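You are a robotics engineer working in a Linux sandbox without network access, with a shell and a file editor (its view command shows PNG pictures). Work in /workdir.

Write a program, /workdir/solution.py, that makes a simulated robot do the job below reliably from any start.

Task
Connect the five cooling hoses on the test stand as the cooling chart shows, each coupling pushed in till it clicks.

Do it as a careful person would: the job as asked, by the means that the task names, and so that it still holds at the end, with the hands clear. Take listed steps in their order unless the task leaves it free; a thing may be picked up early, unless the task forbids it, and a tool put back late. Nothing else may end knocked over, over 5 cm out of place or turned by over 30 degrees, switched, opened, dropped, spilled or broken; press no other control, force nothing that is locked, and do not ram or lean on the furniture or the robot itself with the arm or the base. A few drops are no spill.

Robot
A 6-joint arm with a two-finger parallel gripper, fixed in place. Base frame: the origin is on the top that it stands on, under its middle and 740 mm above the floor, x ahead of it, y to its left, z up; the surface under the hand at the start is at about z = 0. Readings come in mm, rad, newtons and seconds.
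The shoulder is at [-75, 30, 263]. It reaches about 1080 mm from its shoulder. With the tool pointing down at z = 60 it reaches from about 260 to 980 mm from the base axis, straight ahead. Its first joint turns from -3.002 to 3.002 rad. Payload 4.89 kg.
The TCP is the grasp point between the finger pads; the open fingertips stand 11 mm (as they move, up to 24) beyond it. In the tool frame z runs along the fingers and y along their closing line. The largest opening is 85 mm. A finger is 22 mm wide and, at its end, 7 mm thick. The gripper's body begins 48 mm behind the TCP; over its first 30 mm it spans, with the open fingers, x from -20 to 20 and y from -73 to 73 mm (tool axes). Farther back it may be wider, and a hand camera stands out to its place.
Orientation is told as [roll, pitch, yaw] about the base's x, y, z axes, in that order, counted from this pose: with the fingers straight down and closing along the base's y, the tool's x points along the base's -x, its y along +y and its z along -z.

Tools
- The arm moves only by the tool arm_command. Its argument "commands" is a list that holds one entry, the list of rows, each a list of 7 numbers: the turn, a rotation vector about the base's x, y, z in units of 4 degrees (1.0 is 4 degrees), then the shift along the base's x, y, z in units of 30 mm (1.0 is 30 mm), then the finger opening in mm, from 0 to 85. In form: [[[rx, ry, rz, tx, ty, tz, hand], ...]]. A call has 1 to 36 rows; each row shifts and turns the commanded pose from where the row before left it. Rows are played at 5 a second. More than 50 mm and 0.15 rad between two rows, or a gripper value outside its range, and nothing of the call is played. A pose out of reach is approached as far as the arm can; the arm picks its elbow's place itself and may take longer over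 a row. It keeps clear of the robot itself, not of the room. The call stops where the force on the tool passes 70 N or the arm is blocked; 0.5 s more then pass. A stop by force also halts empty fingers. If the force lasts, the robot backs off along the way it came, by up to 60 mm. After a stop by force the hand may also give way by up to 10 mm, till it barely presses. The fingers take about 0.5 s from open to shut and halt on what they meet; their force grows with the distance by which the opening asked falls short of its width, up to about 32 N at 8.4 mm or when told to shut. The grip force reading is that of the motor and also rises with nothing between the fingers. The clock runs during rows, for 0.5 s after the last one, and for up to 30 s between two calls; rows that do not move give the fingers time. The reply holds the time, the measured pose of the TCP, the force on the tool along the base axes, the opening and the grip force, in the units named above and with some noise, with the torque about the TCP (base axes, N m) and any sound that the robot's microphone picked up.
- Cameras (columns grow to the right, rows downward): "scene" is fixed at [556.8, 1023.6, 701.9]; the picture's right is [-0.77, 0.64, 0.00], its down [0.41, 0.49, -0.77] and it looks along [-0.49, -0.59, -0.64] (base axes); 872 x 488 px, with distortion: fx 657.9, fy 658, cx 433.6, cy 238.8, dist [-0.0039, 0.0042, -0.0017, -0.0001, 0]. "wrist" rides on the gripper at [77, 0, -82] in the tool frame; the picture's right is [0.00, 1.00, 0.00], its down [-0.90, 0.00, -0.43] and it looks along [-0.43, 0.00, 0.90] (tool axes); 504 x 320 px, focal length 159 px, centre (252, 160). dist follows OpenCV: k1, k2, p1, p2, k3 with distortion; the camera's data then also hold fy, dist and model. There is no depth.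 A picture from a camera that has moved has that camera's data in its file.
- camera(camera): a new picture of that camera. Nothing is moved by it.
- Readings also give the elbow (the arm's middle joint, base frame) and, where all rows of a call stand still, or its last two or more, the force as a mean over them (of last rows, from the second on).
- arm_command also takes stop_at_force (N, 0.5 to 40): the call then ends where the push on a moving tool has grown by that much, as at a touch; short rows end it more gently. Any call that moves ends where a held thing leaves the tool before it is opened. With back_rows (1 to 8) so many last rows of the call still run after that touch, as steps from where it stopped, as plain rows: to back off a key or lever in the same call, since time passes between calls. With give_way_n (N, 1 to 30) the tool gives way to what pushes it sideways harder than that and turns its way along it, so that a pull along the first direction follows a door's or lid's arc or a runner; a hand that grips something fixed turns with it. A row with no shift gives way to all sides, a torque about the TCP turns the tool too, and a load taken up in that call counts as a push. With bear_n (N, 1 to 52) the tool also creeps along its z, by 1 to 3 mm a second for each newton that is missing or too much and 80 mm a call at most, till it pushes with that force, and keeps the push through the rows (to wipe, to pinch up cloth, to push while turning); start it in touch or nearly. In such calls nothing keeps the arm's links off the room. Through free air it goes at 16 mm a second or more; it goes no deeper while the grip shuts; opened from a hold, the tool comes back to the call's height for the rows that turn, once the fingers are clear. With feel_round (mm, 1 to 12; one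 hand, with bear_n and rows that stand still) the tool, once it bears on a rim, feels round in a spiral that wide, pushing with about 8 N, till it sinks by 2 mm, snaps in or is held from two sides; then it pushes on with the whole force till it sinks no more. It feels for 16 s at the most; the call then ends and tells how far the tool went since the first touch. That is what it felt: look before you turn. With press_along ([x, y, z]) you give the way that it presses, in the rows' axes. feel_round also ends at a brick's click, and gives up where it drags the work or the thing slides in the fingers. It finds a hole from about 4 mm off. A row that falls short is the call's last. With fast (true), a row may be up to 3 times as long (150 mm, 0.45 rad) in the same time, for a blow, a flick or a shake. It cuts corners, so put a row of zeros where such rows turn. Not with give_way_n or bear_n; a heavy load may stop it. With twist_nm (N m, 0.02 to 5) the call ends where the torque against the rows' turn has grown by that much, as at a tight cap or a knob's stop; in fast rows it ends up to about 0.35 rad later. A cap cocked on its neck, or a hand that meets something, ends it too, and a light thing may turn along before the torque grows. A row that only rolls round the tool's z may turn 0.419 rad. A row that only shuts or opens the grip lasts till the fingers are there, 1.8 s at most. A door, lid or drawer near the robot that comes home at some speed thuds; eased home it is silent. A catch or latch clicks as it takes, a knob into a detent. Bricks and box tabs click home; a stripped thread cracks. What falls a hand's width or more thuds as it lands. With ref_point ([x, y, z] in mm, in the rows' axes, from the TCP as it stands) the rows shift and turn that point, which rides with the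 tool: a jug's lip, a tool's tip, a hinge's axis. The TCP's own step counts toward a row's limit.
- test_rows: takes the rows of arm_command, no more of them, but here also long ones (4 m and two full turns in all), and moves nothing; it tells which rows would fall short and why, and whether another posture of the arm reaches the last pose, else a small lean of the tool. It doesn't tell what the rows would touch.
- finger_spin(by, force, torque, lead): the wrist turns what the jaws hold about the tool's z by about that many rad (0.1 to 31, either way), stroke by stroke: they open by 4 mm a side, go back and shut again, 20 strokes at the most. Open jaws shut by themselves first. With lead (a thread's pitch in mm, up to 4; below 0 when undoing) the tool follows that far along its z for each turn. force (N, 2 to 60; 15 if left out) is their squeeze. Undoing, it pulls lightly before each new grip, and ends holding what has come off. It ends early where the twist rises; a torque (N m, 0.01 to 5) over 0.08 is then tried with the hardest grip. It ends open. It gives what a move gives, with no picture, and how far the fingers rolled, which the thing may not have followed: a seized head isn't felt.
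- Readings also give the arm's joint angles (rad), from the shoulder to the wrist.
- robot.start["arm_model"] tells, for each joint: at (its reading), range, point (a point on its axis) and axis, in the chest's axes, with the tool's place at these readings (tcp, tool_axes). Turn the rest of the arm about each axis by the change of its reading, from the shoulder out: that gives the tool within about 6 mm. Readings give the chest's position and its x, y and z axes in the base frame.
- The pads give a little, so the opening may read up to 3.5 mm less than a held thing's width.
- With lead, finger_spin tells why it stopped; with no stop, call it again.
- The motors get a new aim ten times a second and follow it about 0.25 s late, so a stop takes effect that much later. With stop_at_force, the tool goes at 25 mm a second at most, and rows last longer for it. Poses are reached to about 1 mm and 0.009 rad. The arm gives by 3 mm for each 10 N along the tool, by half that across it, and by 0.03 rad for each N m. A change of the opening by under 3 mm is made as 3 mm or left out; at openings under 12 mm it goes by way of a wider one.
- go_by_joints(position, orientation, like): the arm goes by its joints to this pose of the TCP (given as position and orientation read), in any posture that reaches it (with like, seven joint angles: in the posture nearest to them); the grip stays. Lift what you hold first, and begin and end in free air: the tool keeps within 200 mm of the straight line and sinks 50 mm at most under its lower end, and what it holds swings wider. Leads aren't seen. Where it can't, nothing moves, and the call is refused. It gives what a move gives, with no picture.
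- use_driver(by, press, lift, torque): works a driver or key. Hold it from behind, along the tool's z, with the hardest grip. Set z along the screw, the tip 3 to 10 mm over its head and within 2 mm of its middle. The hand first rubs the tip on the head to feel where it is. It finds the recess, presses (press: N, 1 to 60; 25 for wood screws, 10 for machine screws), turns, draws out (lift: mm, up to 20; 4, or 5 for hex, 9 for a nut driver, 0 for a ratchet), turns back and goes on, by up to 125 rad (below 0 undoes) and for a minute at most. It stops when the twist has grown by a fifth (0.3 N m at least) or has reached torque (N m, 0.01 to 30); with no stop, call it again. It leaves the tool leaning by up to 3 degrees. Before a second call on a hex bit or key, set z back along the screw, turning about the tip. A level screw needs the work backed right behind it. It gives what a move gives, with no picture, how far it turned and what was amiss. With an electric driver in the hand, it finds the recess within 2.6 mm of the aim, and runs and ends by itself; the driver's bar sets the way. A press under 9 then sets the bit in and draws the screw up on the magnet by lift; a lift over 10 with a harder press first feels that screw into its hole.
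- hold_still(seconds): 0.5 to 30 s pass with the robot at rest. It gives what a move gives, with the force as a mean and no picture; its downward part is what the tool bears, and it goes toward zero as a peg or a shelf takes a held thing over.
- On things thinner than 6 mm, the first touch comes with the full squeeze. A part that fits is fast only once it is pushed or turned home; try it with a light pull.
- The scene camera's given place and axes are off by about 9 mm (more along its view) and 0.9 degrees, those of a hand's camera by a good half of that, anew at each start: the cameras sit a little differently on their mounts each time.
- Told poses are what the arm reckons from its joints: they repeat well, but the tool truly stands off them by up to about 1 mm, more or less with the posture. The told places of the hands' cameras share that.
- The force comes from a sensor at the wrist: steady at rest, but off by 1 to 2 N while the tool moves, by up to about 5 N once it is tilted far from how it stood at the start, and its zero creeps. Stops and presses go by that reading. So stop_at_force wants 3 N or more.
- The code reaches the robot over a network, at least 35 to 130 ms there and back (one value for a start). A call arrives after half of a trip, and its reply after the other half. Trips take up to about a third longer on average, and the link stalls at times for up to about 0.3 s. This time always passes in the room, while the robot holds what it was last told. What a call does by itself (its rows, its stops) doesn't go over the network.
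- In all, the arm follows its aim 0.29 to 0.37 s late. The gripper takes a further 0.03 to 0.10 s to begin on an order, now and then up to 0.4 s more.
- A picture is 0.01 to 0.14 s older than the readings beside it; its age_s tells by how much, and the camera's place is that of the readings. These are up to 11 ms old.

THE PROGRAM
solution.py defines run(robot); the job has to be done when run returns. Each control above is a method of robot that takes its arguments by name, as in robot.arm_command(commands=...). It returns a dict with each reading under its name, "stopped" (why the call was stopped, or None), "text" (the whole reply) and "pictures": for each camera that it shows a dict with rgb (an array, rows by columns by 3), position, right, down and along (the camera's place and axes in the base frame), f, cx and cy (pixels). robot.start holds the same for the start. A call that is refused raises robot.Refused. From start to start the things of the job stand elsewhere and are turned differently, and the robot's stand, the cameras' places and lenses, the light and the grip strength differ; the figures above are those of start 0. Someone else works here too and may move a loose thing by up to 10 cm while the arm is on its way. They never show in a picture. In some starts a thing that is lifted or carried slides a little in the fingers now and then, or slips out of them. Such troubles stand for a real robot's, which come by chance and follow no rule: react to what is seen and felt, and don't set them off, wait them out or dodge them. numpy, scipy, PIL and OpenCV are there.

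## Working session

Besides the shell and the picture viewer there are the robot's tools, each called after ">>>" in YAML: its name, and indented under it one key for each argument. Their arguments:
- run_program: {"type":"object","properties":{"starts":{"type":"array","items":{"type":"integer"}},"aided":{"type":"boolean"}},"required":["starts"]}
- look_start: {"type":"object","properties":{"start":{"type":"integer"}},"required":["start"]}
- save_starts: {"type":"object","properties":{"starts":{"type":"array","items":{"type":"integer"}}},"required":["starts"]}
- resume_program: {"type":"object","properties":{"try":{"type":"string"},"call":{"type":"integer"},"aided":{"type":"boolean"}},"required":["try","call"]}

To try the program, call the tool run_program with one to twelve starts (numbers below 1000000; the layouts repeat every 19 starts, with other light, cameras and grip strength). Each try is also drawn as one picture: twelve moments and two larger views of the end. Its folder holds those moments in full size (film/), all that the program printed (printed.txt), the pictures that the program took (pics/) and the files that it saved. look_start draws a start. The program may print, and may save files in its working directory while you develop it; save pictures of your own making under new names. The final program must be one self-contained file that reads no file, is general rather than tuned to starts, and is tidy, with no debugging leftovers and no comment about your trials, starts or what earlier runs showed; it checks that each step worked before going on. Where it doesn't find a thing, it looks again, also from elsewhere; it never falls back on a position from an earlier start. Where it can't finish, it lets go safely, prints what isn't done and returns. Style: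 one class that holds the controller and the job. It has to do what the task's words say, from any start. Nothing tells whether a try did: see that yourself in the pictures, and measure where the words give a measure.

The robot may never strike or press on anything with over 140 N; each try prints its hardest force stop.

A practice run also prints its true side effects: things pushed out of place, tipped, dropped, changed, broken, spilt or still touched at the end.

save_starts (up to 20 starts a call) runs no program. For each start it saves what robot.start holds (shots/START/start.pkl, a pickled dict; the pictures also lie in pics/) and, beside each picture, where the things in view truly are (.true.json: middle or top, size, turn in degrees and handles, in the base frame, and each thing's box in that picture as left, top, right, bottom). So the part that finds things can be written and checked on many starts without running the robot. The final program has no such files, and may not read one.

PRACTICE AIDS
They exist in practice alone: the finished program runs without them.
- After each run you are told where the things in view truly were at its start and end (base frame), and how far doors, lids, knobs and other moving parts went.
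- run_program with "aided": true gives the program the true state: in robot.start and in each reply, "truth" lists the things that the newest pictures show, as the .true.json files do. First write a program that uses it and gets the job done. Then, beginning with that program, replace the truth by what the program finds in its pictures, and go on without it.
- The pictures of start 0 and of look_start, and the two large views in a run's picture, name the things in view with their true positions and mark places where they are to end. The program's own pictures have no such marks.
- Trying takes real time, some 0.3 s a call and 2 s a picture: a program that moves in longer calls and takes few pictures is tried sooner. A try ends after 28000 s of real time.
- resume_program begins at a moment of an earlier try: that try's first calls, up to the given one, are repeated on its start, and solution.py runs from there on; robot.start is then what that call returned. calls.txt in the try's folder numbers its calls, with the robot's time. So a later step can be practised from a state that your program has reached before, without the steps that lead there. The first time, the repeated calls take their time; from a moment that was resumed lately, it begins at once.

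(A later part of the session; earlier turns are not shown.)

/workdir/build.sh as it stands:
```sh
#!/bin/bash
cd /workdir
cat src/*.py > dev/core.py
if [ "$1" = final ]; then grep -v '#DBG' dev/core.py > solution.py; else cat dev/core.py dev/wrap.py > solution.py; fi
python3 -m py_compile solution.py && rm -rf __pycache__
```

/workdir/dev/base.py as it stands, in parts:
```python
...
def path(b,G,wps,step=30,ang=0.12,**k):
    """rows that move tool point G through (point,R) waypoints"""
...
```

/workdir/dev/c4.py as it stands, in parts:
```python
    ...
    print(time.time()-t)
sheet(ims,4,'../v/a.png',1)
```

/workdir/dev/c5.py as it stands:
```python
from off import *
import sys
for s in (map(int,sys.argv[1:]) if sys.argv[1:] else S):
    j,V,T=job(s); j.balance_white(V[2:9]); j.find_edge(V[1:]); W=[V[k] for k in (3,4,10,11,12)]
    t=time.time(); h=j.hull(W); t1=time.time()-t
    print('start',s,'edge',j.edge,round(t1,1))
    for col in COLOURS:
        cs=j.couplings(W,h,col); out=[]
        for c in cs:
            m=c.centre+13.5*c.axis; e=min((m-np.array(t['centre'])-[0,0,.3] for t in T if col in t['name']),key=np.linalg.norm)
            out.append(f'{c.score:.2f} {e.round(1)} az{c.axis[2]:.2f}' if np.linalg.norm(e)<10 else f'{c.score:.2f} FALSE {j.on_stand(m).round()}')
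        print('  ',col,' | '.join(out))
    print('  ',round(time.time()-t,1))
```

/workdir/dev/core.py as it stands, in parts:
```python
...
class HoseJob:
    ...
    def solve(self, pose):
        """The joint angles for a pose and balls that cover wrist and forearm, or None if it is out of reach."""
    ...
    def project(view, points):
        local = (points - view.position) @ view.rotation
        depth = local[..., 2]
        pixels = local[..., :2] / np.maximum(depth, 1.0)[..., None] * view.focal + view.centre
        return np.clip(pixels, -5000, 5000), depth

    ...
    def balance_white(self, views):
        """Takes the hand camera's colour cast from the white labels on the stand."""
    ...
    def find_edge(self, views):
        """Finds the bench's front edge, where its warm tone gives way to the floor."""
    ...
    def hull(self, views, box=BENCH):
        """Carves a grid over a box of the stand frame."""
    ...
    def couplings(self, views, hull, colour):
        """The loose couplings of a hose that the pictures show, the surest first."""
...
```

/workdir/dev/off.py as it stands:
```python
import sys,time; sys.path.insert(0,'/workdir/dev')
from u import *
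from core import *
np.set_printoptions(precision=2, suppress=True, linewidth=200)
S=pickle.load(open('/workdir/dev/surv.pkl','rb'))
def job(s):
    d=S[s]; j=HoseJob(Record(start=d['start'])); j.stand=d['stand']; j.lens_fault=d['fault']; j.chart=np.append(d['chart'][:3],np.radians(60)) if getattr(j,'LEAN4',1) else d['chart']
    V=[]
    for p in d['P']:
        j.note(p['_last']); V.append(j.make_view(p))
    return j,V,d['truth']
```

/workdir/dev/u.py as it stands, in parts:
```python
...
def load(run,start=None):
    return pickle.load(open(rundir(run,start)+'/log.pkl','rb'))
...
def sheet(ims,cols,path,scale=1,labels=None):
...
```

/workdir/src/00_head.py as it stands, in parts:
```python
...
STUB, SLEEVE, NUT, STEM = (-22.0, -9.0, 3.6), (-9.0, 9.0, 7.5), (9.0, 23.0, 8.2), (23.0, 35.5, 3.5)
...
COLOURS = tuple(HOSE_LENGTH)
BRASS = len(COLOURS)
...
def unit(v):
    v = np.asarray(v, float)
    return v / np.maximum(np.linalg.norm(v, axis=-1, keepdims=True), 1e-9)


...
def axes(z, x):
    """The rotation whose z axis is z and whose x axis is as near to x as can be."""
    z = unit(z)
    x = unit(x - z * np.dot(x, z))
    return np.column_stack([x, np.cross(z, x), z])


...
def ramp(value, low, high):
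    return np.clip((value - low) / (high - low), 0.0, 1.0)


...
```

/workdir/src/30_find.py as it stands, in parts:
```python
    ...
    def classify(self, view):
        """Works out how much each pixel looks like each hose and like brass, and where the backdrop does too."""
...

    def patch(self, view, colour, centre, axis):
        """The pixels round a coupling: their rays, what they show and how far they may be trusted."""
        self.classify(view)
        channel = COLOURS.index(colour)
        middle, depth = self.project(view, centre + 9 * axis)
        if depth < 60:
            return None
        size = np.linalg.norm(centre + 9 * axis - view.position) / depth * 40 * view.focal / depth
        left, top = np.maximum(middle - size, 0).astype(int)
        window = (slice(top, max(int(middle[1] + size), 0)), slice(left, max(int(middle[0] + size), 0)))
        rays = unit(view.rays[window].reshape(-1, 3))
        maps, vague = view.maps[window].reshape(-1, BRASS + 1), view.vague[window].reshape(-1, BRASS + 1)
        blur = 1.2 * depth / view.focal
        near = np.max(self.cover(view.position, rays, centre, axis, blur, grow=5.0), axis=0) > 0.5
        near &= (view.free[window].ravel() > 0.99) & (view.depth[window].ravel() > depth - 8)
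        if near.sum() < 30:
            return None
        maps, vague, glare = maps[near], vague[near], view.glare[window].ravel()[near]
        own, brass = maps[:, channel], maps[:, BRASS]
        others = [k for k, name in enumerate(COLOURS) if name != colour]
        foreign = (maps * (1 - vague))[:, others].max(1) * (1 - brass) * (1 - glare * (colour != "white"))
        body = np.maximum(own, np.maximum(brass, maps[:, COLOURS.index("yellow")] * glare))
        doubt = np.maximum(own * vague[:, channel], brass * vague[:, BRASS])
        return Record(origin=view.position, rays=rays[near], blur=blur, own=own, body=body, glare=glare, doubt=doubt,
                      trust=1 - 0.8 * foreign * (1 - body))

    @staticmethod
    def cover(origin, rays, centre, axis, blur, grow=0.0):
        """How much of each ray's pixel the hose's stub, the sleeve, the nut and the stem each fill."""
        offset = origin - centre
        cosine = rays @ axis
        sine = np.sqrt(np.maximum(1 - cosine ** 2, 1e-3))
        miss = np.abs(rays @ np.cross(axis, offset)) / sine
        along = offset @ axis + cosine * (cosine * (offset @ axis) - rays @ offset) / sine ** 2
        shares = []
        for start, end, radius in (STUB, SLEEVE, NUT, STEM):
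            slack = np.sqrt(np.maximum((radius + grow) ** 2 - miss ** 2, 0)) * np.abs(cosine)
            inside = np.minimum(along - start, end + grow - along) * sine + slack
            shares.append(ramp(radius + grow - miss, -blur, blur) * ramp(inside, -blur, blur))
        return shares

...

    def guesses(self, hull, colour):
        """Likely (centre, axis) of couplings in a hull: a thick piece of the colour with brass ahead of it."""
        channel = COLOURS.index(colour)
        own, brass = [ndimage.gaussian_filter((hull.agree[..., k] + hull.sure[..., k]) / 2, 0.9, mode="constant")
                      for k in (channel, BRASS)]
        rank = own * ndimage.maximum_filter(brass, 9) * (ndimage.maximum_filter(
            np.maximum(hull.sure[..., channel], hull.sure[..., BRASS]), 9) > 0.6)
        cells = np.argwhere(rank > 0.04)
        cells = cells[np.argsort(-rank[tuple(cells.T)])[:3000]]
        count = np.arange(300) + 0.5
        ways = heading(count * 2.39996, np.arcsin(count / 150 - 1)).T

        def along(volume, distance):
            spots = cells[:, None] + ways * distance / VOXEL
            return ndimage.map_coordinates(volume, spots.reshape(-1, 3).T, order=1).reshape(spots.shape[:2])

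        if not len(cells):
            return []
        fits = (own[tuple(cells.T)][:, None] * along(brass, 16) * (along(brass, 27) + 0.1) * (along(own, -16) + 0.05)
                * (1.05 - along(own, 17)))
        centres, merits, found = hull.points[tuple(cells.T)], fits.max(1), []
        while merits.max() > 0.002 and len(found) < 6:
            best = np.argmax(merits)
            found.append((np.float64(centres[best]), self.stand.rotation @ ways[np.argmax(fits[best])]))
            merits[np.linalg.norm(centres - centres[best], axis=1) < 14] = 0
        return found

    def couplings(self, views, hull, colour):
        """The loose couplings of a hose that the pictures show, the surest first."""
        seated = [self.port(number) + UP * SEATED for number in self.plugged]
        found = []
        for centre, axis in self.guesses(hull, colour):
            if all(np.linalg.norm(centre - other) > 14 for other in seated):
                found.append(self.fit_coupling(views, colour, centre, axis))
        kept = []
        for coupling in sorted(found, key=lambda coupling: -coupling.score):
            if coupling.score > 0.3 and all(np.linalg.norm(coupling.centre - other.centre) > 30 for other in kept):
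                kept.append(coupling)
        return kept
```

```bash
cd /workdir && python3 - <<'EOF'
p='src/30_find.py'; s=open(p).read()
a=s.index("    def patch(self"); b=s.index("    def guesses(")
s=s[:a]+'''    def patch(self, view, colour, centre, axis):
        """The pixels round a coupling: their rays, what they show and how far they may be trusted."""
        self.classify(view)
        channel = COLOURS.index(colour)
        middle, depth = self.project(view, centre + 9 * axis)
        if depth < 60:
            return None
        size = np.linalg.norm(centre + 9 * axis - view.position) / depth * 42 * view.focal / depth
        window = tuple(slice(max(int(at - size), 0), max(int(at + size), 0)) for at in middle[::-1])
        rays, blur = unit(view.rays[window].reshape(-1, 3)), 1.2 * depth / view.focal
        near = np.max(self.cover(view.position, rays, centre, axis, blur, grow=5.0), axis=0) > 0.5
        near &= (view.free[window].ravel() > 0.99) & (view.depth[window].ravel() > depth - 8)
        if near.sum() < 30:
            return None
        maps, vague = [image[window].reshape(-1, BRASS + 1)[near] for image in (view.maps, view.vague)]
        glare, own = view.glare[window].ravel()[near], maps[:, channel]
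        metal = np.maximum(maps[:, BRASS], maps[:, COLOURS.index("yellow")] * glare)
        body = np.maximum(own, metal)
        foreign = np.delete(maps * (1 - vague), [channel, BRASS], axis=1).max(1) * (1 - body)
        doubt = np.maximum(own * vague[:, channel], metal * vague[:, BRASS])
        return Record(origin=view.position, rays=rays[near], blur=blur, own=own, metal=metal, body=body, glare=glare,
                      doubt=doubt, trust=1 - 0.8 * foreign)

    @staticmethod
    def cover(origin, rays, centre, axis, blur, grow=0.0):
        """How much of each ray's pixel the hose's stub, the sleeve, the nut and the stem each fill."""
        offset = origin - centre
        cosine = rays @ axis
        sine = np.sqrt(np.maximum(1 - cosine ** 2, 1e-3))
        miss = np.abs(rays @ np.cross(axis, offset)) / sine
        along = offset @ axis + cosine * (cosine * (offset @ axis) - rays @ offset) / sine ** 2
        shares = []
        for start, end, radius in (STUB, SLEEVE, NUT, STEM):
            slack = np.sqrt(np.maximum((radius + grow) ** 2 - miss ** 2, 0)) * np.abs(cosine)
            start -= 10 * (start == STUB[0] and not grow)
            inside = np.minimum(along - start, end + grow - along) * sine + slack
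            shares.append(ramp(radius + grow - miss, -blur, blur) * ramp(inside, -blur, blur))
        return shares

    def compare(self, patch, centre, axis):
        """What a coupling would show against what the patch shows: (drawn, seen, weight) for plastic, brass, both."""
        stub, sleeve, nut, stem = self.cover(patch.origin, patch.rays, centre, axis, patch.blur)
        plastic, metal = np.minimum(stub + sleeve, 1), np.minimum(nut + stem, 1)
        body = np.maximum(np.maximum(stub, stem), np.minimum(sleeve + nut, 1))
        plastic = plastic if (patch.origin - centre) @ axis < NUT[0] else body - metal
        plastic = np.clip(plastic, 0, body)
        metal = body - plastic
        weight = patch.trust * (1 - 0.85 * patch.doubt * (1 - body)) * (1 - 0.7 * patch.glare * metal)
        return np.array([[plastic, metal, body], [patch.own, patch.metal, patch.body], [weight, weight / 2, weight]])

    @staticmethod
    def descend(misses, count, steps=7):
        """Least squares from zero for values in mm, by damped Gauss-Newton steps of limited length."""
        values = np.zeros(count)
        now = misses(values)
        for _ in range(steps):
            slopes = np.array([(misses(values + step) - now) / 0.3 for step in np.eye(count) * 0.3])
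            step = -np.linalg.solve(slopes @ slopes.T + 0.02 * np.eye(count), slopes @ now)
            tries = [values + step * min(share, 3 / max(np.abs(step).max(), 1e-6)) for share in (0.4, 1.0, 2.0)]
            results = [misses(trial) for trial in tries]
            best = int(np.argmin([result @ result for result in results]))
            if results[best] @ results[best] > 0.999 * (now @ now):
                break
            values, now = tries[best], results[best]
        return values

    def overlap(self, patches, centre, axis):
        """From 0 to 1: how well a coupling's plastic, its brass and its outline all match the patches."""
        drawn, seen, weight = np.concatenate([self.compare(patch, centre, axis) for patch in patches], axis=2)
        shared = (weight * np.minimum(drawn, seen)).sum(1)
        scores = shared / np.maximum((weight * np.maximum(drawn, seen)).sum(1), 20)
        scores[1] = shared[1] / max((weight[1] * drawn[1]).sum(), 20)
        return float(np.prod(scores) ** (2 / 3))

    def fit_coupling(self, views, colour, centre, axis, rounds=2):
        """Fits a coupling's place and direction to the pictures that show it best."""
        def placed(values):
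            return centre + values[:3] - 6 * frame @ values[3:] / 20, unit(axis + frame @ values[3:] / 20)

        def misses(values):
            drawn, seen, weight = np.concatenate([self.compare(patch, *placed(values)) for patch in patches], axis=2)
            return ((drawn - seen) * weight).ravel()

        score = 0.0
        for _ in range(rounds):
            patches = [self.patch(view, colour, centre, axis) for view in views]
            patches = sorted(filter(None, patches), key=lambda patch: patch.blur)[:4]
            if len(patches) < 2:
                return Record(colour=colour, centre=centre, axis=axis, score=0.0)
            frame = axes(axis, np.cross(axis, (0.3, 0.2, 1)))[:, :2]
            centre, axis = placed(self.descend(misses, 5))
            score = self.overlap(patches, centre, axis)
            if score < 0.2:
                break
        return Record(colour=colour, centre=centre, axis=axis, score=score)

'''+s[b:]
open(p,'w').write(s)
EOF
./build.sh; cd dev; export OMP_NUM_THREADS=1; python3 c5.py 2 7 8 15 > /tmp/a & python3 c5.py 0 6 11 14 > /tmp/b; wait; cat /tmp/a /tmp/b
```

```text
start 2 edge -216.0 4.3
   blue 0.59 [-1.2 -0.6 -0.5] az-0.07 | 0.58 [ 1.7  0.5 -1.1] az-0.06
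   yellow 0.68 [-0.4 -0.8  0.3] az-0.02 | 0.62 [-0.2  0.   0.6] az0.01
   green 0.70 [ 1.1  0.2 -0.7] az-0.06 | 0.68 [-0.8 -0.5 -0.6] az-0.04
   white 0.56 [-0.6 -0.5  0.2] az-0.23 | 0.51 [ 2.   1.4 -2.3] az-0.28 | 0.31 FALSE [334. -73.  13.]
   red 0.59 [-2.6  0.6 -1.1] az-0.01 | 0.49 [ 1.4  0.7 -0.7] az0.01
   12.1
start 7 edge -214.0 2.5
   blue 0.61 [ 2.4  1.1 -0.5] az-0.07 | 0.53 [-0.1  0.  -1.1] az-0.09
   yellow 0.67 [ 2.3 -0.1 -0.3] az-0.03
   green 0.62 [-0.1  0.6 -1.3] az-0.08 | 0.60 [ 2.1  1.3 -1.1] az-0.05
   white 0.46 [ 0.2 -0.  -0.3] az-0.01 | 0.45 [ 0.4 -0.3 -0.2] az-0.08
   red 0.59 [ 0.9  0.1 -0.3] az-0.06 | 0.43 [ 0.   0.2 -1.6] az-0.11
   12.5
start 8 edge -216.0 2.8
   blue 0.48 [ 1.8  0.2 -3. ] az-0.11 | 0.48 [-1.4  0.5 -1.5] az-0.03
   yellow 0.55 [-1.5 -1.3 -0.4] az-0.08 | 0.41 FALSE [  52. -184.    4.]
   green 0.71 [-1.9 -1.7 -0.9] az-0.05 | 0.66 [ 0.4 -0.  -1.9] az-0.11
   white 0.40 [ 0.4 -1.7 -0.2] az-0.05 | 0.36 [-1.8  8.1 -0.4] az-0.11
   red 0.51 [ 1.  -1.1 -1.6] az-0.07 | 0.49 [-2.1 -0.1 -2.6] az-0.05
   10.9
start 15 edge -214.0 2.9
   blue 0.55 [-2.   0.9 -0.3] az-0.10 | 0.54 [-0.   0.3 -0.2] az-0.10
   yellow 0.62 [-1.3  0.1 -0.7] az-0.05
   green 0.73 [-0.6  0.7 -0.4] az-0.06 | 0.71 [-2.7  0.9 -2. ] az-0.09
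   white 0.59 [ 0.6 -0.  -0.4] az-0.11 | 0.41 [-0.5 -0.4  0.2] az-0.00
   red 0.58 [-0.7 -0.3 -1.1] az-0.04 | 0.52 [-2.7  1.3 -1.5] az-0.02
   10.6
start 0 edge -216.0 4.4
   blue 0.50 [ 2.3  1.6 -2.4] az-0.10 | 0.50 [ 0.2 -0.7 -2.4] az-0.08
   yellow 0.62 [-0.7  0.3 -0.6] az-0.08 | 0.56 [ 0.4  1.  -1.7] az-0.06
   green 0.70 [-0.4 -1.1 -2.4] az-0.08 | 0.61 [ 0.9  0.5 -2.6] az-0.09
   white 0.44 [-1.3  1.4  1.4] az0.02 | 0.43 [-0.   1.8  0.1] az-0.04 | 0.36 FALSE [274. -66.  11.]
   red 0.56 [-1.2 -1.2 -1.4] az-0.04 | 0.36 [ 6.6 -4.3 -1.6] az0.01 | 0.32 FALSE [280. -78.   8.]
   13.6
start 6 edge -216.0 2.2
   blue 0.52 [ 0.6  0.2 -0.8] az-0.08 | 0.46 [ 2.2  2.  -1.6] az-0.10
   yellow 0.65 [-0.2  1.3  0.1] az-0.01 | 0.32 FALSE [152. -65.  13.] | 0.30 FALSE [ 370. -125.    8.]
   green 0.68 [ 1.2  1.  -1.1] az-0.07 | 0.63 [ 0.5 -0.5 -0.8] az-0.08
   white 0.41 [ 0.3  1.8 -0. ] az-0.05 | 0.40 FALSE [351. -60.   8.] | 0.39 FALSE [154. -59.  14.] | 0.37 [0.4 0.9 1.6] az0.02
   red 0.53 [-0.1  0.3 -1.2] az-0.08 | 0.46 [ 1.   1.8 -1.3] az-0.06
   9.9
start 11 edge -214.0 2.8
   blue 0.58 [ 1.5  0.1 -1.2] az-0.12 | 0.55 [-1.6  0.2 -2.9] az-0.15
   yellow 0.66 [ 1.9  0.3 -1.3] az-0.01 | 0.55 [ 1.2 -0.5 -1.8] az-0.12
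   green 0.64 [ 0.3  0.4 -1.4] az-0.09 | 0.56 [ 1.6  0.4 -1.4] az-0.06
   white 0.54 [ 0.2 -0.5  0. ] az-0.02 | 0.40 [ 0.6 -1.2  2. ] az0.04 | 0.30 FALSE [ 142. -160.    7.]
   red 0.54 [ 1.2  0.5 -0.8] az-0.04 | 0.47 [-0.3 -0.1 -1.3] az-0.04
   11.5
start 14 edge -214.0 2.6
   blue 0.51 [-0.6 -0.5 -0.6] az-0.08 | 0.45 [ 1.5  0.9 -0.5] az-0.03
   yellow 0.66 [ 0.5 -0.7 -0.4] az-0.10 | 0.59 [ 0.6 -1.2 -0.9] az0.00
   green 0.64 [-0.2  0.2 -1.2] az-0.07 | 0.62 [ 1.8 -0.8 -1.9] az-0.07
   white 0.42 [ 0.1 -1.3 -0.6] az-0.06 | 0.36 [ 0.3 -0.5 -1.8] az-0.09
   red 0.55 [ 2.3 -1.  -1.3] az-0.02 | 0.44 [ 0.7 -0.2 -0.3] az-0.08
   11.1
```

```bash
cd /workdir/dev; cat > viz.py <<'EOF'
from core import *
def tile(j,v,c,half=28,scale=4):
    j.classify(v)
    px=j.project(v,c.centre+9*c.axis)[0]; x,y=px.round().astype(int)
    cc=np.array([(0,80,255),(255,230,0),(0,200,0),(255,255,255),(255,0,0),(150,80,0)])
    m=(np.clip((v.maps*(1-.6*v.vague))@cc,0,255)*v.free[...,None]+(1-v.free[...,None])*40).astype(np.uint8)
    M=np.array([[scale,0,-(x-half)*scale+(scale-1)/2],[0,scale,-(y-half)*scale+(scale-1)/2]],float); n=2*half*scale
    uu,vv=np.meshgrid((np.arange(n)-(scale-1)/2)/scale+x-half,(np.arange(n)-(scale-1)/2)/scale+y-half)
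    rays=unit(np.dstack([(uu-v.centre[0])/v.focal,(vv-v.centre[1])/v.focal,np.ones_like(uu)])@v.rotation.T).reshape(-1,3)
    cov=j.cover(v.position,rays,c.centre,c.axis,.1); out=[]
    for im in (v.rgb,m):
        t=cv2.warpAffine(np.ascontiguousarray(im),M,(n,n),flags=cv2.INTER_LINEAR)
        for k in cov:
            cs,_=cv2.findContours((k.reshape(n,n)>.5).astype(np.uint8),cv2.RETR_LIST,cv2.CHAIN_APPROX_NONE); cv2.drawContours(t,cs,-1,(255,0,255),1)
        out.append(t)
    return out
EOF
cat > c6.py <<'EOF'
from off import *
from viz import *
ims=[]
for s,col in ((8,'blue'),(0,'green'),(8,'red'),(6,'white'),(15,'yellow'),(8,'yellow')):
    j,V,T=job(s); j.balance_white(V[2:9]); j.find_edge(V[1:]); W=[V[k] for k in (3,4,10,11,12)]
    h=j.hull(W); c=j.couplings(W,h,col)[1 if col=='yellow' else 0] if len(j.couplings(W,h,col))>1 else j.couplings(W,h,col)[0]
    ws=[v for v in W if j.patch(v,col,c.centre,c.axis)][:4]
    for v in ws: ims+=tile(j,v,c,20,6)
    ims+=[np.zeros((10,10,3),np.uint8)]*(8-2*len(ws))
sheet(ims,8,'../v/a.png',1)
EOF
python3 c6.py
```

```text
(no output)
```

View /workdir/v/a.png

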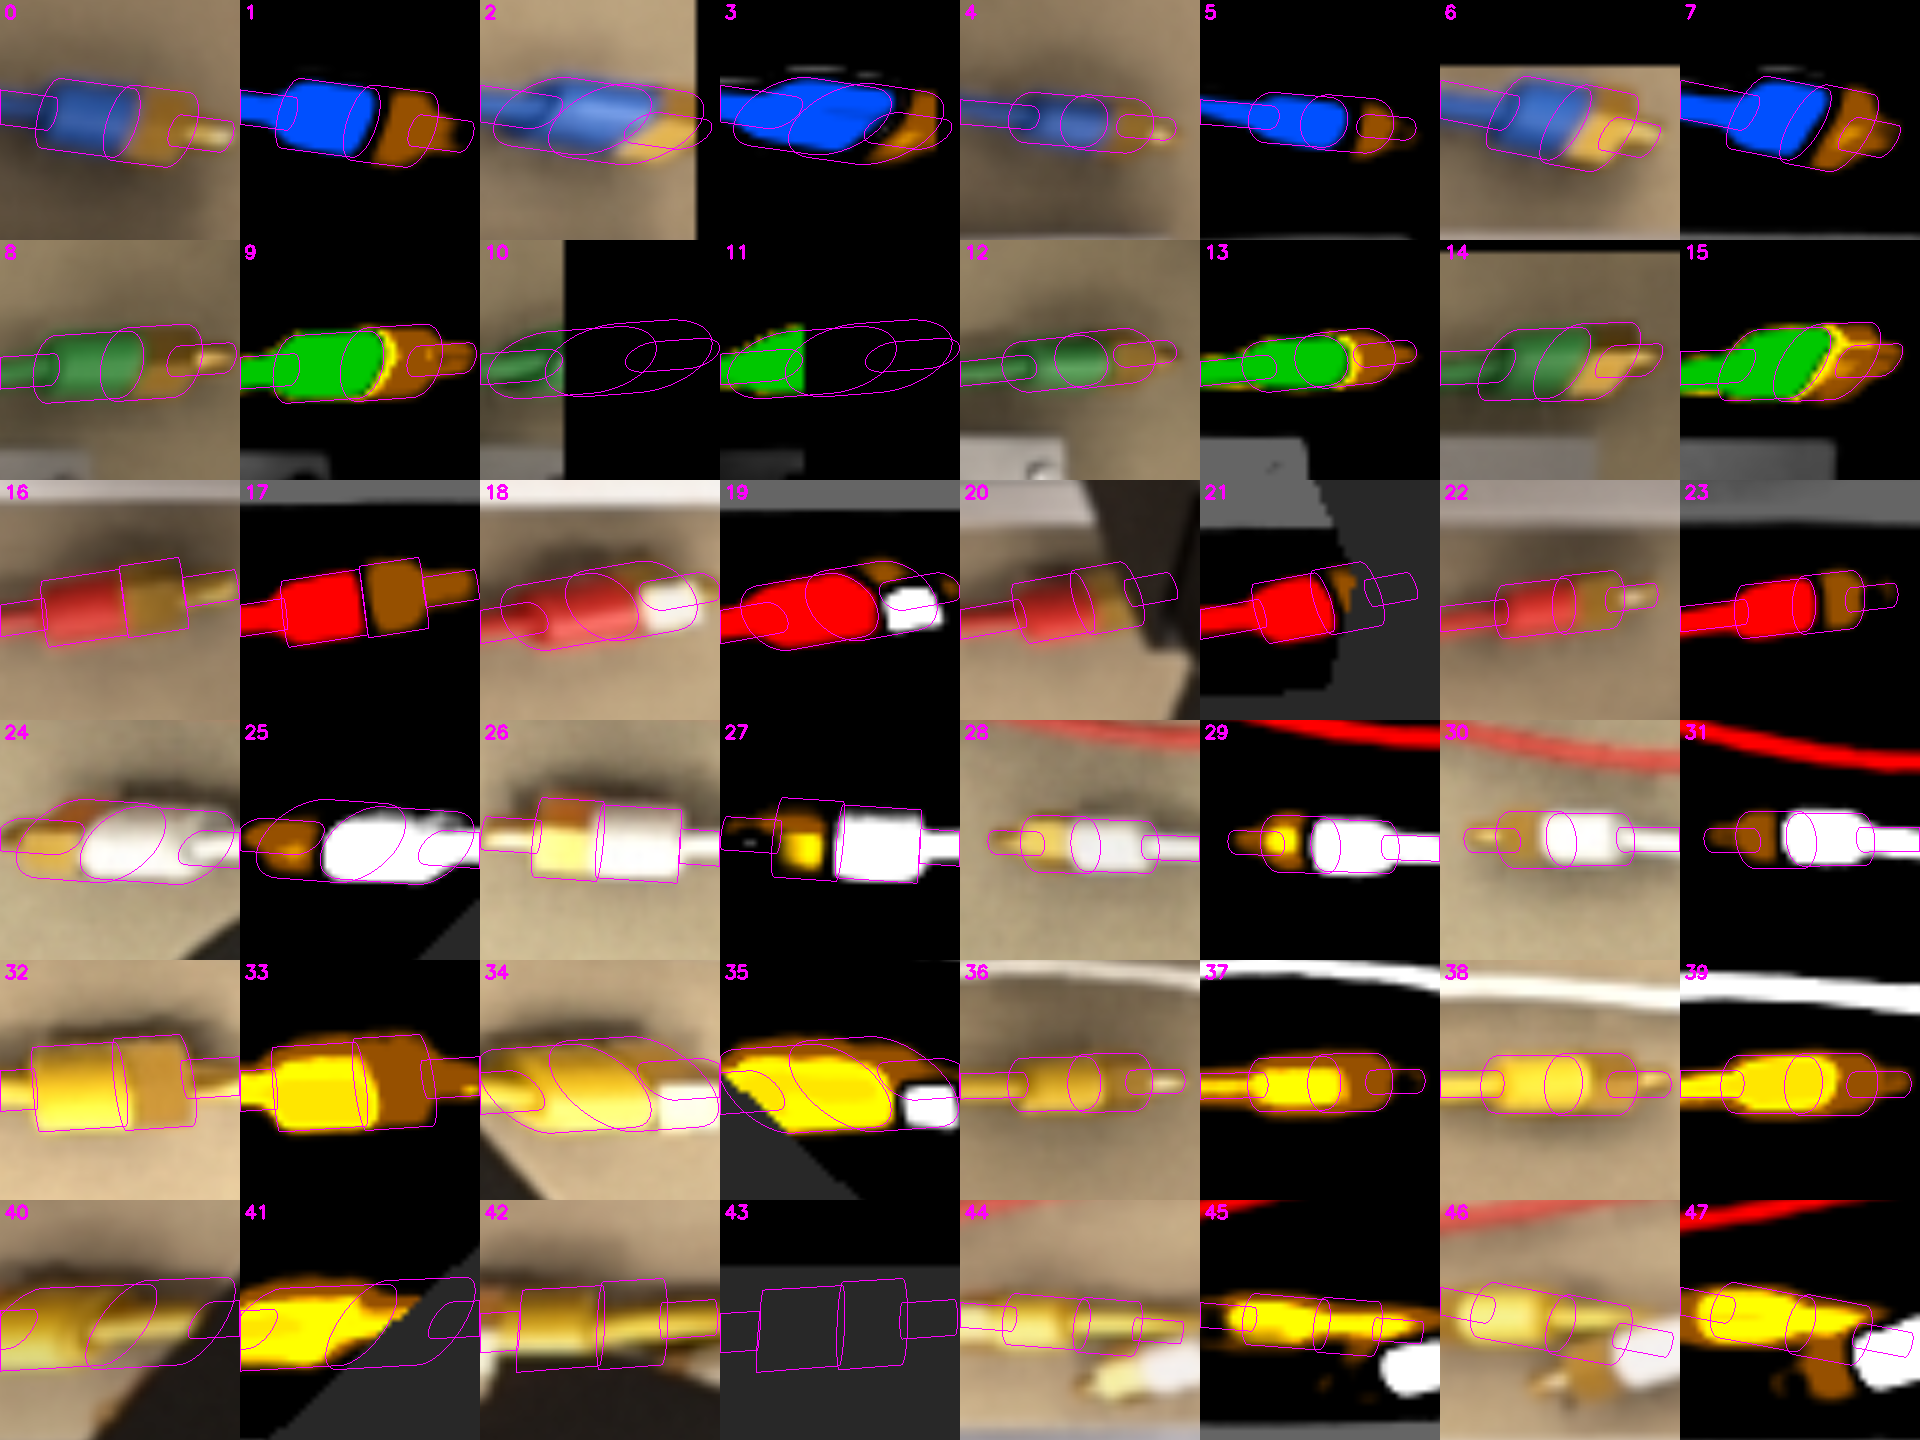

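```bash
cd /workdir && python3 - <<'EOF'
p='src/30_find.py'; s=open(p).read()
a=s.index("        maps, vague = [image[window].reshape"); b=s.index("    @staticmethod\n    def cover")
s=s[:a]+'''        maps, vague, glare = view.maps[window], view.vague[window], view.glare[window]
        own, pale = maps[..., channel], [COLOURS.index(name) for name in ("yellow", "white") if name != colour]
        metal = np.maximum(maps[..., BRASS] * (1 - own), (maps * (1 - vague))[..., pale].max(2) * glare)
        body = cv2.morphologyEx(np.maximum(np.minimum(own + metal, 1), maps[..., BRASS]), cv2.MORPH_CLOSE, np.ones((4, 4)),
                                anchor=(-1, -1)) if False else ndimage.grey_closing(np.minimum(own + metal, 1), 4)
        foreign = np.delete(maps * (1 - vague), [channel, BRASS], axis=2).max(2)
        doubt = np.maximum(own * vague[..., channel], metal * vague[..., BRASS])
        shine = glare * (own if colour in ("white", "yellow") else 0)
        layers = {"own": own, "metal": body - own if colour != "yellow" else metal, "body": body, "shine": shine,
                  "doubt": doubt, "trust": 1 - 0.8 * foreign * (1 - maps[..., BRASS])}
        return Record(origin=view.position, rays=rays[near], blur=blur,
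                      **{name: layer.ravel()[near] for name, layer in layers.items()})

'''+s[b:]
s=s.replace('''        body = cv2.morphologyEx(np.maximum(np.minimum(own + metal, 1), maps[..., BRASS]), cv2.MORPH_CLOSE, np.ones((4, 4)),
                                anchor=(-1, -1)) if False else ndimage''','''        body = ndimage''')
s=s.replace("inside = np.minimum(along - start, end + grow - along) * sine + slack","inside = np.minimum(along - start, end + 2.5 * grow * (end == STEM[1]) + grow - along) * sine + slack")
s=s.replace("/ depth * 42 * view.focal","/ depth * 46 * view.focal")
s=s.replace(" * (1 - 0.7 * patch.glare * metal)\n"," * (1 - 0.5 * patch.shine * metal)\n")
s=s.replace('''            return ((drawn - seen) * weight).ravel()
''','''            sunk = np.minimum(self.clearances(*placed(values)), 0)
            return np.concatenate([((drawn - seen) * weight).ravel(), 3 * sunk])
''')
s=s.replace('''    def fit_coupling(''','''    @staticmethod
    def clearances(centre, axis):
        """How high the sleeve's end, the nut's end and the tip of a coupling are over the bench."""
        level = np.hypot(axis[0], axis[1])
        return centre[2] + axis[2] * np.array([SLEEVE[0], NUT[1], STEM[1] - 3.5]) - (7.5 * level, 7.5 * level, 3.5)

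    def fit_coupling(''')
a=s.index("        centres, merits, found ="); b=s.index("    def couplings(")
s=s[:a]+'''        centres, found = np.float64(hull.points[tuple(cells.T)]), []
        while fits.max() > 0.002 and len(found) < 7:
            cell, way = np.unravel_index(np.argmax(fits), fits.shape)
            found.append((centres[cell], self.stand.rotation @ ways[way]))
            fits[np.ix_(np.linalg.norm(centres - centres[cell], axis=1) < 20, ways @ ways[way] > -0.2)] = 0
        return found

'''+s[b:]
open(p,'w').write(s)
EOF
./build.sh; cd dev; export OMP_NUM_THREADS=1; python3 c5.py 2 7 8 15 > /tmp/a & python3 c5.py 0 6 11 14 > /tmp/b; wait; cat /tmp/a /tmp/b
```

```text
start 2 edge -216.0 3.1
   blue 0.69 [-0.9 -0.9  0.2] az-0.04 | 0.65 [ 1.   0.  -0.2] az-0.01
   yellow 0.64 [-0.2 -0.8  0.2] az-0.03 | 0.55 [-0.5  0.1  0.4] az-0.00
   green 0.74 [ 0.7 -0.3 -0. ] az-0.04 | 0.73 [-0.6 -0.8  0. ] az-0.00
   white 0.59 [-0.6 -0.5  0.3] az-0.21 | 0.55 [ 0.4 -0.4 -0.2] az-0.24 | 0.36 FALSE [333. -74.  12.]
   red 0.67 [-1.4  0.3 -0. ] az-0.01 | 0.57 [ 0.9  0.8 -0.1] az0.00
   11.1
start 7 edge -214.0 2.4
   blue 0.73 [2.  0.8 0.2] az-0.04 | 0.64 [ 0.8 -0.3 -0. ] az-0.04
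   yellow 0.61 [ 2.6 -0.2  0.1] az-0.01
   green 0.64 [ 0.1  0.1 -0.2] az-0.03 | 0.63 [ 1.4  0.8 -0.1] az-0.01
   white 0.52 [ 1.1 -0.3  0.4] az-0.06 | 0.49 [0.3 0.2 0. ] az-0.01 | 0.48 FALSE [182. -15.  44.]
   red 0.67 [0.6 0.1 0.1] az-0.04 | 0.54 [ 0.6  0.5 -0.8] az-0.09
   10.1
start 8 edge -216.0 2.7
   blue 0.60 [-0.8 -0.4 -0.2] az-0.00 | 0.57 [-0.  -1.2 -0.3] az-0.01 | 0.33 FALSE [354. 107.   7.]
   yellow 0.51 [-1.3 -1.2  0.4] az-0.07 | 0.45 [ 0.6 -1.6  0. ] az-0.02
   green 0.76 [-1.4 -2.1  0.1] az-0.00 | 0.67 [-0.6 -1.  -0. ] az-0.05
   white 0.47 [ 0.1 -1.5  0.2] az-0.03 | 0.34 [-3.9  8.3 -1.2] az0.01 | 0.33 FALSE [ 181. -178.   10.] | 0.32 FALSE [ 187. -173.    8.]
   red 0.64 [ 0.5 -0.8 -0.2] az-0.01 | 0.55 [ 0.1 -0.7 -0.2] az0.01
   9.9
start 15 edge -214.0 2.6
   blue 0.64 [-1.6  0.8  0.3] az-0.06 | 0.60 [-0.8 -0.1  0.7] az-0.08
   yellow 0.59 [-1.3  0.2 -0.2] az-0.03 | 0.45 [-1.2  1.  -0.3] az-0.01
   green 0.75 [-0.8  0.5  0.1] az-0.02 | 0.71 [-1.3  0.  -0. ] az-0.04
   white 0.65 [-0.5 -0.3  0.6] az-0.07 | 0.47 [-0.6 -0.3  0.1] az-0.01
   red 0.66 [-1.1 -0.2 -0.3] az-0.01 | 0.61 [-1.6  0.7 -0.1] az-0.00
   10.0
start 0 edge -216.0 3.6
   blue 0.59 [ 0.7  1.  -0.6] az-0.03 | 0.57 [ 0.1  1.1 -0.6] az-0.02
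   yellow 0.49 [-0.9  0.1  0.2] az-0.07 | 0.42 [-0.2  0.6  0.1] az-0.05
   green 0.70 [ 0.1  0.8 -0.2] az-0.02 | 0.62 [-0.3  1.1 -0.6] az-0.02
   white 0.51 [0.1 1.6 0.6] az-0.06 | 0.51 [-0.9  1.7  1.8] az0.04 | 0.45 FALSE [118. 173.  21.] | 0.37 FALSE [274. -66.  12.]
   red 0.65 [-0.8 -0.7 -0.3] az-0.00 | 0.38 [ 6.2 -4.8 -0.2] az0.01 | 0.32 FALSE [278. -78.  10.]
   11.7
start 6 edge -216.0 2.4
   blue 0.61 [ 0.5  1.  -0. ] az-0.04 | 0.58 [0.7 1.4 0. ] az-0.06
   yellow 0.59 [-0.5  1.3  0.3] az0.00 | 0.40 [ 1.   2.4 -2.2] az-0.09
   green 0.71 [0.6 1.1 0. ] az-0.03 | 0.67 [0.8 0.3 0.2] az-0.05
   white 0.48 [0.2 1.5 0.3] az-0.03 | 0.45 FALSE [151. -60.  16.] | 0.45 FALSE [343. -60.  10.] | 0.39 [ 1.5 -0.7  3.5] az0.09
   red 0.58 [ 0.1  0.5 -0.1] az-0.02 | 0.57 [0.3 1.1 0.1] az-0.01 | 0.31 FALSE [238. -78.  10.]
   12.1
start 11 edge -214.0 2.5
   blue 0.66 [ 0.9 -0.5  0. ] az-0.06 | 0.63 [ 0.5 -0.9  0.4] az-0.09
   yellow 0.54 [ 1.5  0.  -0.1] az0.01 | 0.47 [ 0.6 -0.7 -1.3] az-0.09
   green 0.66 [ 0.3 -0.2 -0.3] az-0.03 | 0.59 [ 0.5 -0.2 -0.1] az-0.01
   white 0.61 [ 0.3 -0.4  0.2] az-0.01 | 0.48 [ 0.8 -1.1  1.9] az0.04 | 0.35 FALSE [ 143. -160.    7.] | 0.34 FALSE [ 203. -159.    7.]
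   red 0.59 [ 0.2  0.1 -0.6] az-0.02 | 0.58 [ 0.7  0.5 -0.3] az-0.02
   9.6
start 14 edge -214.0 2.2
   blue 0.63 [ 0.  -0.8  0.3] az-0.04 | 0.54 [1.2 0.5 0.1] az-0.00
   yellow 0.55 [ 0.9 -0.8  0.3] az-0.05 | 0.52 [ 0.9 -1.1 -0.3] az0.00
   green 0.67 [ 0.1 -0.3 -0.2] az-0.03 | 0.64 [ 0.6 -1.4 -0.4] az-0.03
   white 0.44 [-0.3 -1.2 -0. ] az-0.04 | 0.38 [ 1.2 -0.1 -0.6] az-0.04 | 0.32 FALSE [ 38. -61.  13.]
   red 0.64 [ 1.7 -1.1 -0.3] az0.00 | 0.52 [ 1.2 -0.3 -0. ] az-0.03
   8.5
```

```bash
cd /workdir/dev; cat > c7.py <<'EOF'
from off import *
cc=np.array([(0,80,255),(255,230,0),(0,200,0),(255,255,255),(255,0,0),(150,80,0)])
ims=[]
for s in (0,2,6,7,8,10,11,12,14,16):
    j,V,T=job(s); j.balance_white(V[2:9]); j.find_edge(V[1:]); W=[V[k] for k in (3,4,10,11,12)]
    h=j.hull(W); o=(h.sure>.5)
    top=np.clip(o.any(2)@cc,0,255).transpose(1,0,2)[::-1][25:]; side=np.clip(o.any(1)@cc,0,255).transpose(1,0,2)[:30][::-1]
    ims.append(cv2.resize(np.vstack([top,side]).astype(np.uint8),None,fx=2.5,fy=2.5,interpolation=0))
    z=h.points[0,0,:,2]; w=h.sure[...,:5]**4*(h.sure[...,:5]>.4)
    m=ndimage.gaussian_filter(w.sum(2),(1.5,1.5,0)); H=ndimage.gaussian_filter((w*z[:,None]).sum(2),(1.5,1.5,0))/np.maximum(m,1e-6)
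    f=np.minimum(m,.3)/.3*(m>.05)
    B=np.array([[ (f[...,a]*f[...,b]*np.clip((H[...,b]-H[...,a])/5,-1,1)).sum() for b in range(5)] for a in range(5)])
    print(s,[(COLOURS[b],'on',COLOURS[a],B[a,b].round(1)) for a in range(5) for b in range(5) if B[a,b]>.5])
sheet(ims,4,'../v/a.png',1,(0,2,6,7,8,10,11,12,14,16))
EOF
python3 c7.py
```

```text
0 [('green', 'on', 'blue', np.float32(6.9)), ('yellow', 'on', 'red', np.float32(5.0))]
2 [('white', 'on', 'blue', np.float32(7.1)), ('yellow', 'on', 'green', np.float32(1.0))]
6 [('white', 'on', 'yellow', np.float32(2.7)), ('yellow', 'on', 'green', np.float32(0.9)), ('yellow', 'on', 'red', np.float32(10.9))]
7 [('green', 'on', 'blue', np.float32(17.0)), ('yellow', 'on', 'green', np.float32(1.2)), ('red', 'on', 'white', np.float32(16.9)), ('yellow', 'on', 'red', np.float32(13.6))]
8 [('green', 'on', 'blue', np.float32(9.9)), ('white', 'on', 'yellow', np.float32(24.3))]
10 [('yellow', 'on', 'green', np.float32(0.7)), ('yellow', 'on', 'white', np.float32(4.8)), ('white', 'on', 'red', np.float32(17.0))]
11 [('blue', 'on', 'green', np.float32(3.5)), ('yellow', 'on', 'green', np.float32(0.6)), ('yellow', 'on', 'white', np.float32(5.6))]
12 [('white', 'on', 'yellow', np.float32(16.6)), ('white', 'on', 'red', np.float32(47.7))]
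14 [('blue', 'on', 'green', np.float32(16.6)), ('white', 'on', 'red', np.float32(31.3))]
16 [('red', 'on', 'yellow', np.float32(1.7)), ('yellow', 'on', 'green', np.float32(3.3)), ('red', 'on', 'white', np.float32(12.0))]
```

View /workdir/v/a.png

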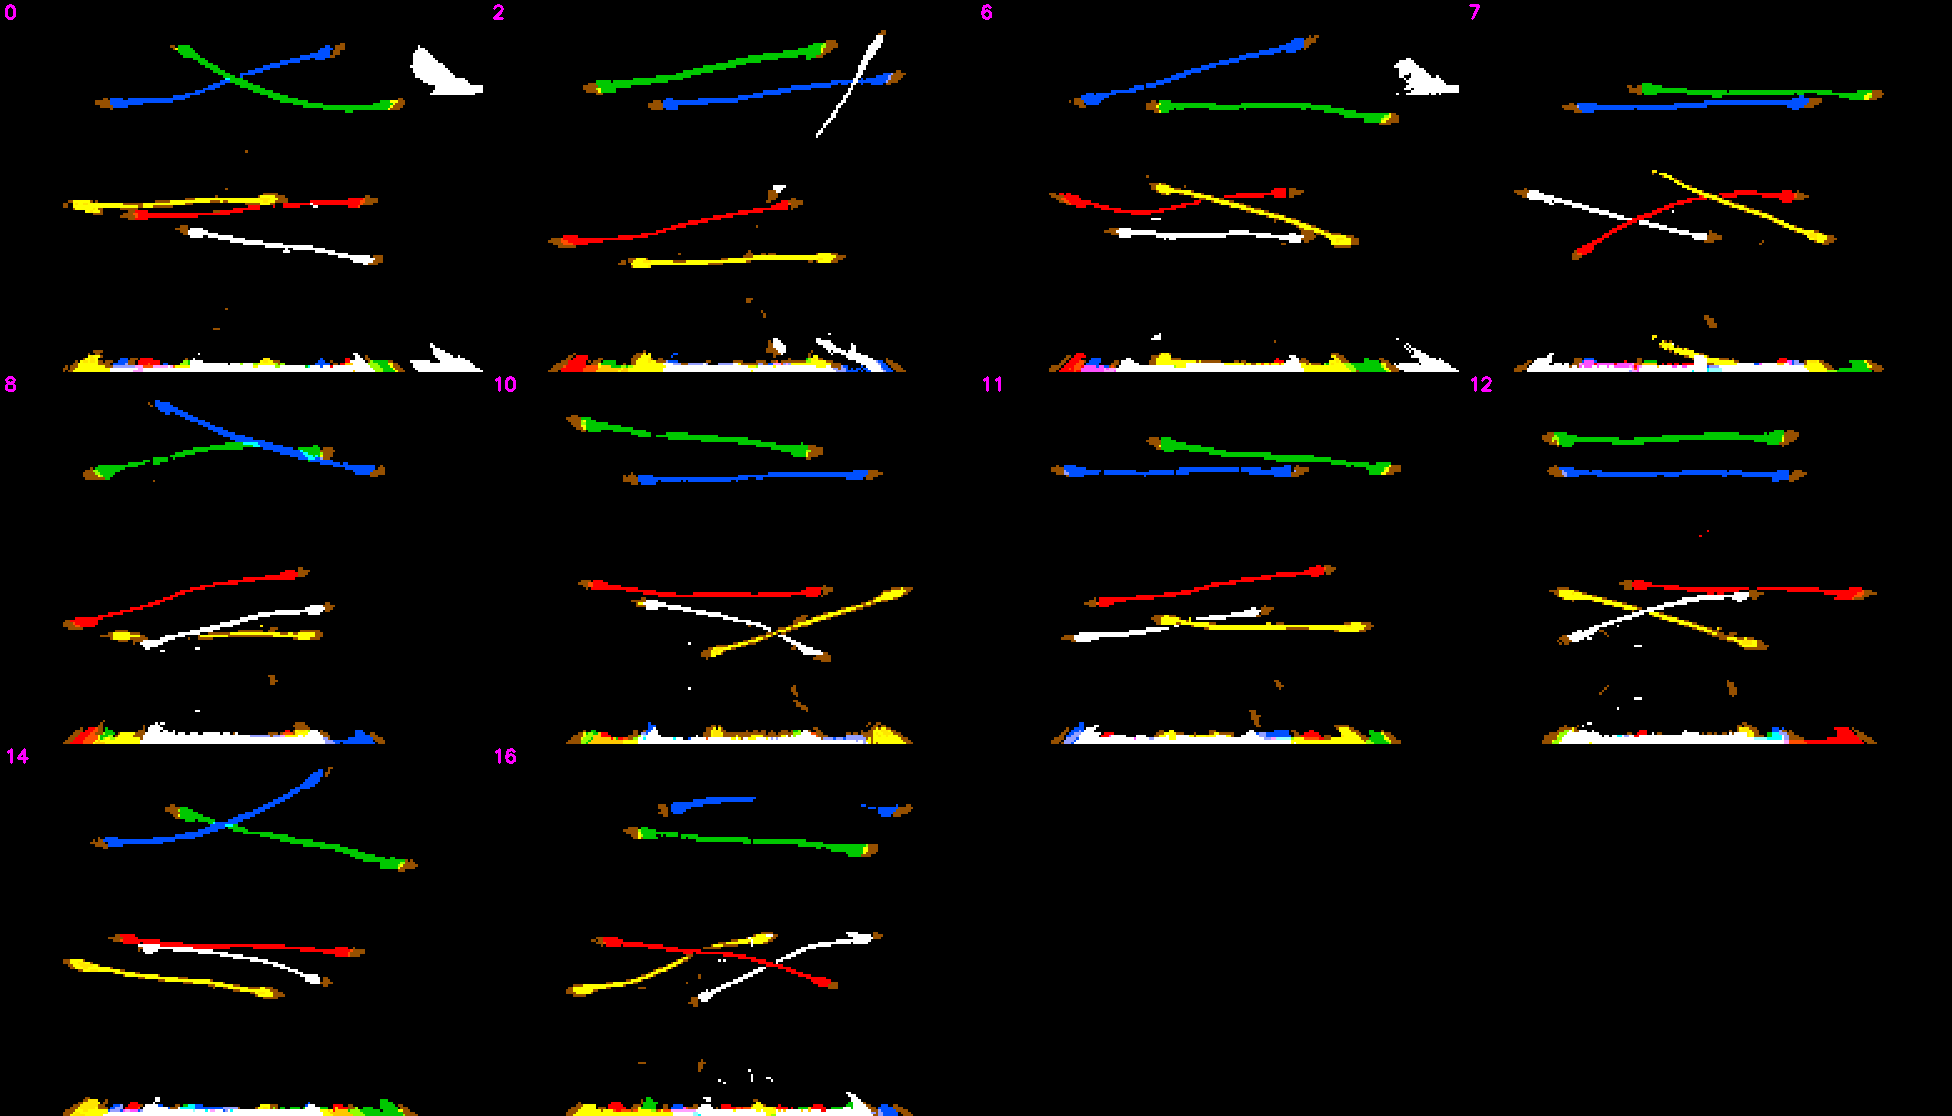

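```bash
cd /workdir && python3 - <<'EOF'
import sys; sys.path.insert(0,'dev')
from u import *
L=load(5)
for o in L:
    if o['_call']=='arm_command':
        a=o['_args']; r=np.array(a['commands'][0])
        print(o['_n'],len(r),(r[:,3:6].sum(0)*30).round(1),r[-1,6],{k:v for k,v in a.items() if k!='commands'},o['position'],o['force'],o['width'],o['stopped'],[l for l in o['text'].splitlines() if 'heard' in l])
print(L[-1]['text'] if 'text' in L[-1] else '')
print([o['text'] for o in L if 'heard' in o.get('text','')])
EOF
```

```text
Traceback (most recent call last):
  File "<stdin>", line 5, in <module>
KeyError: '_call'
```

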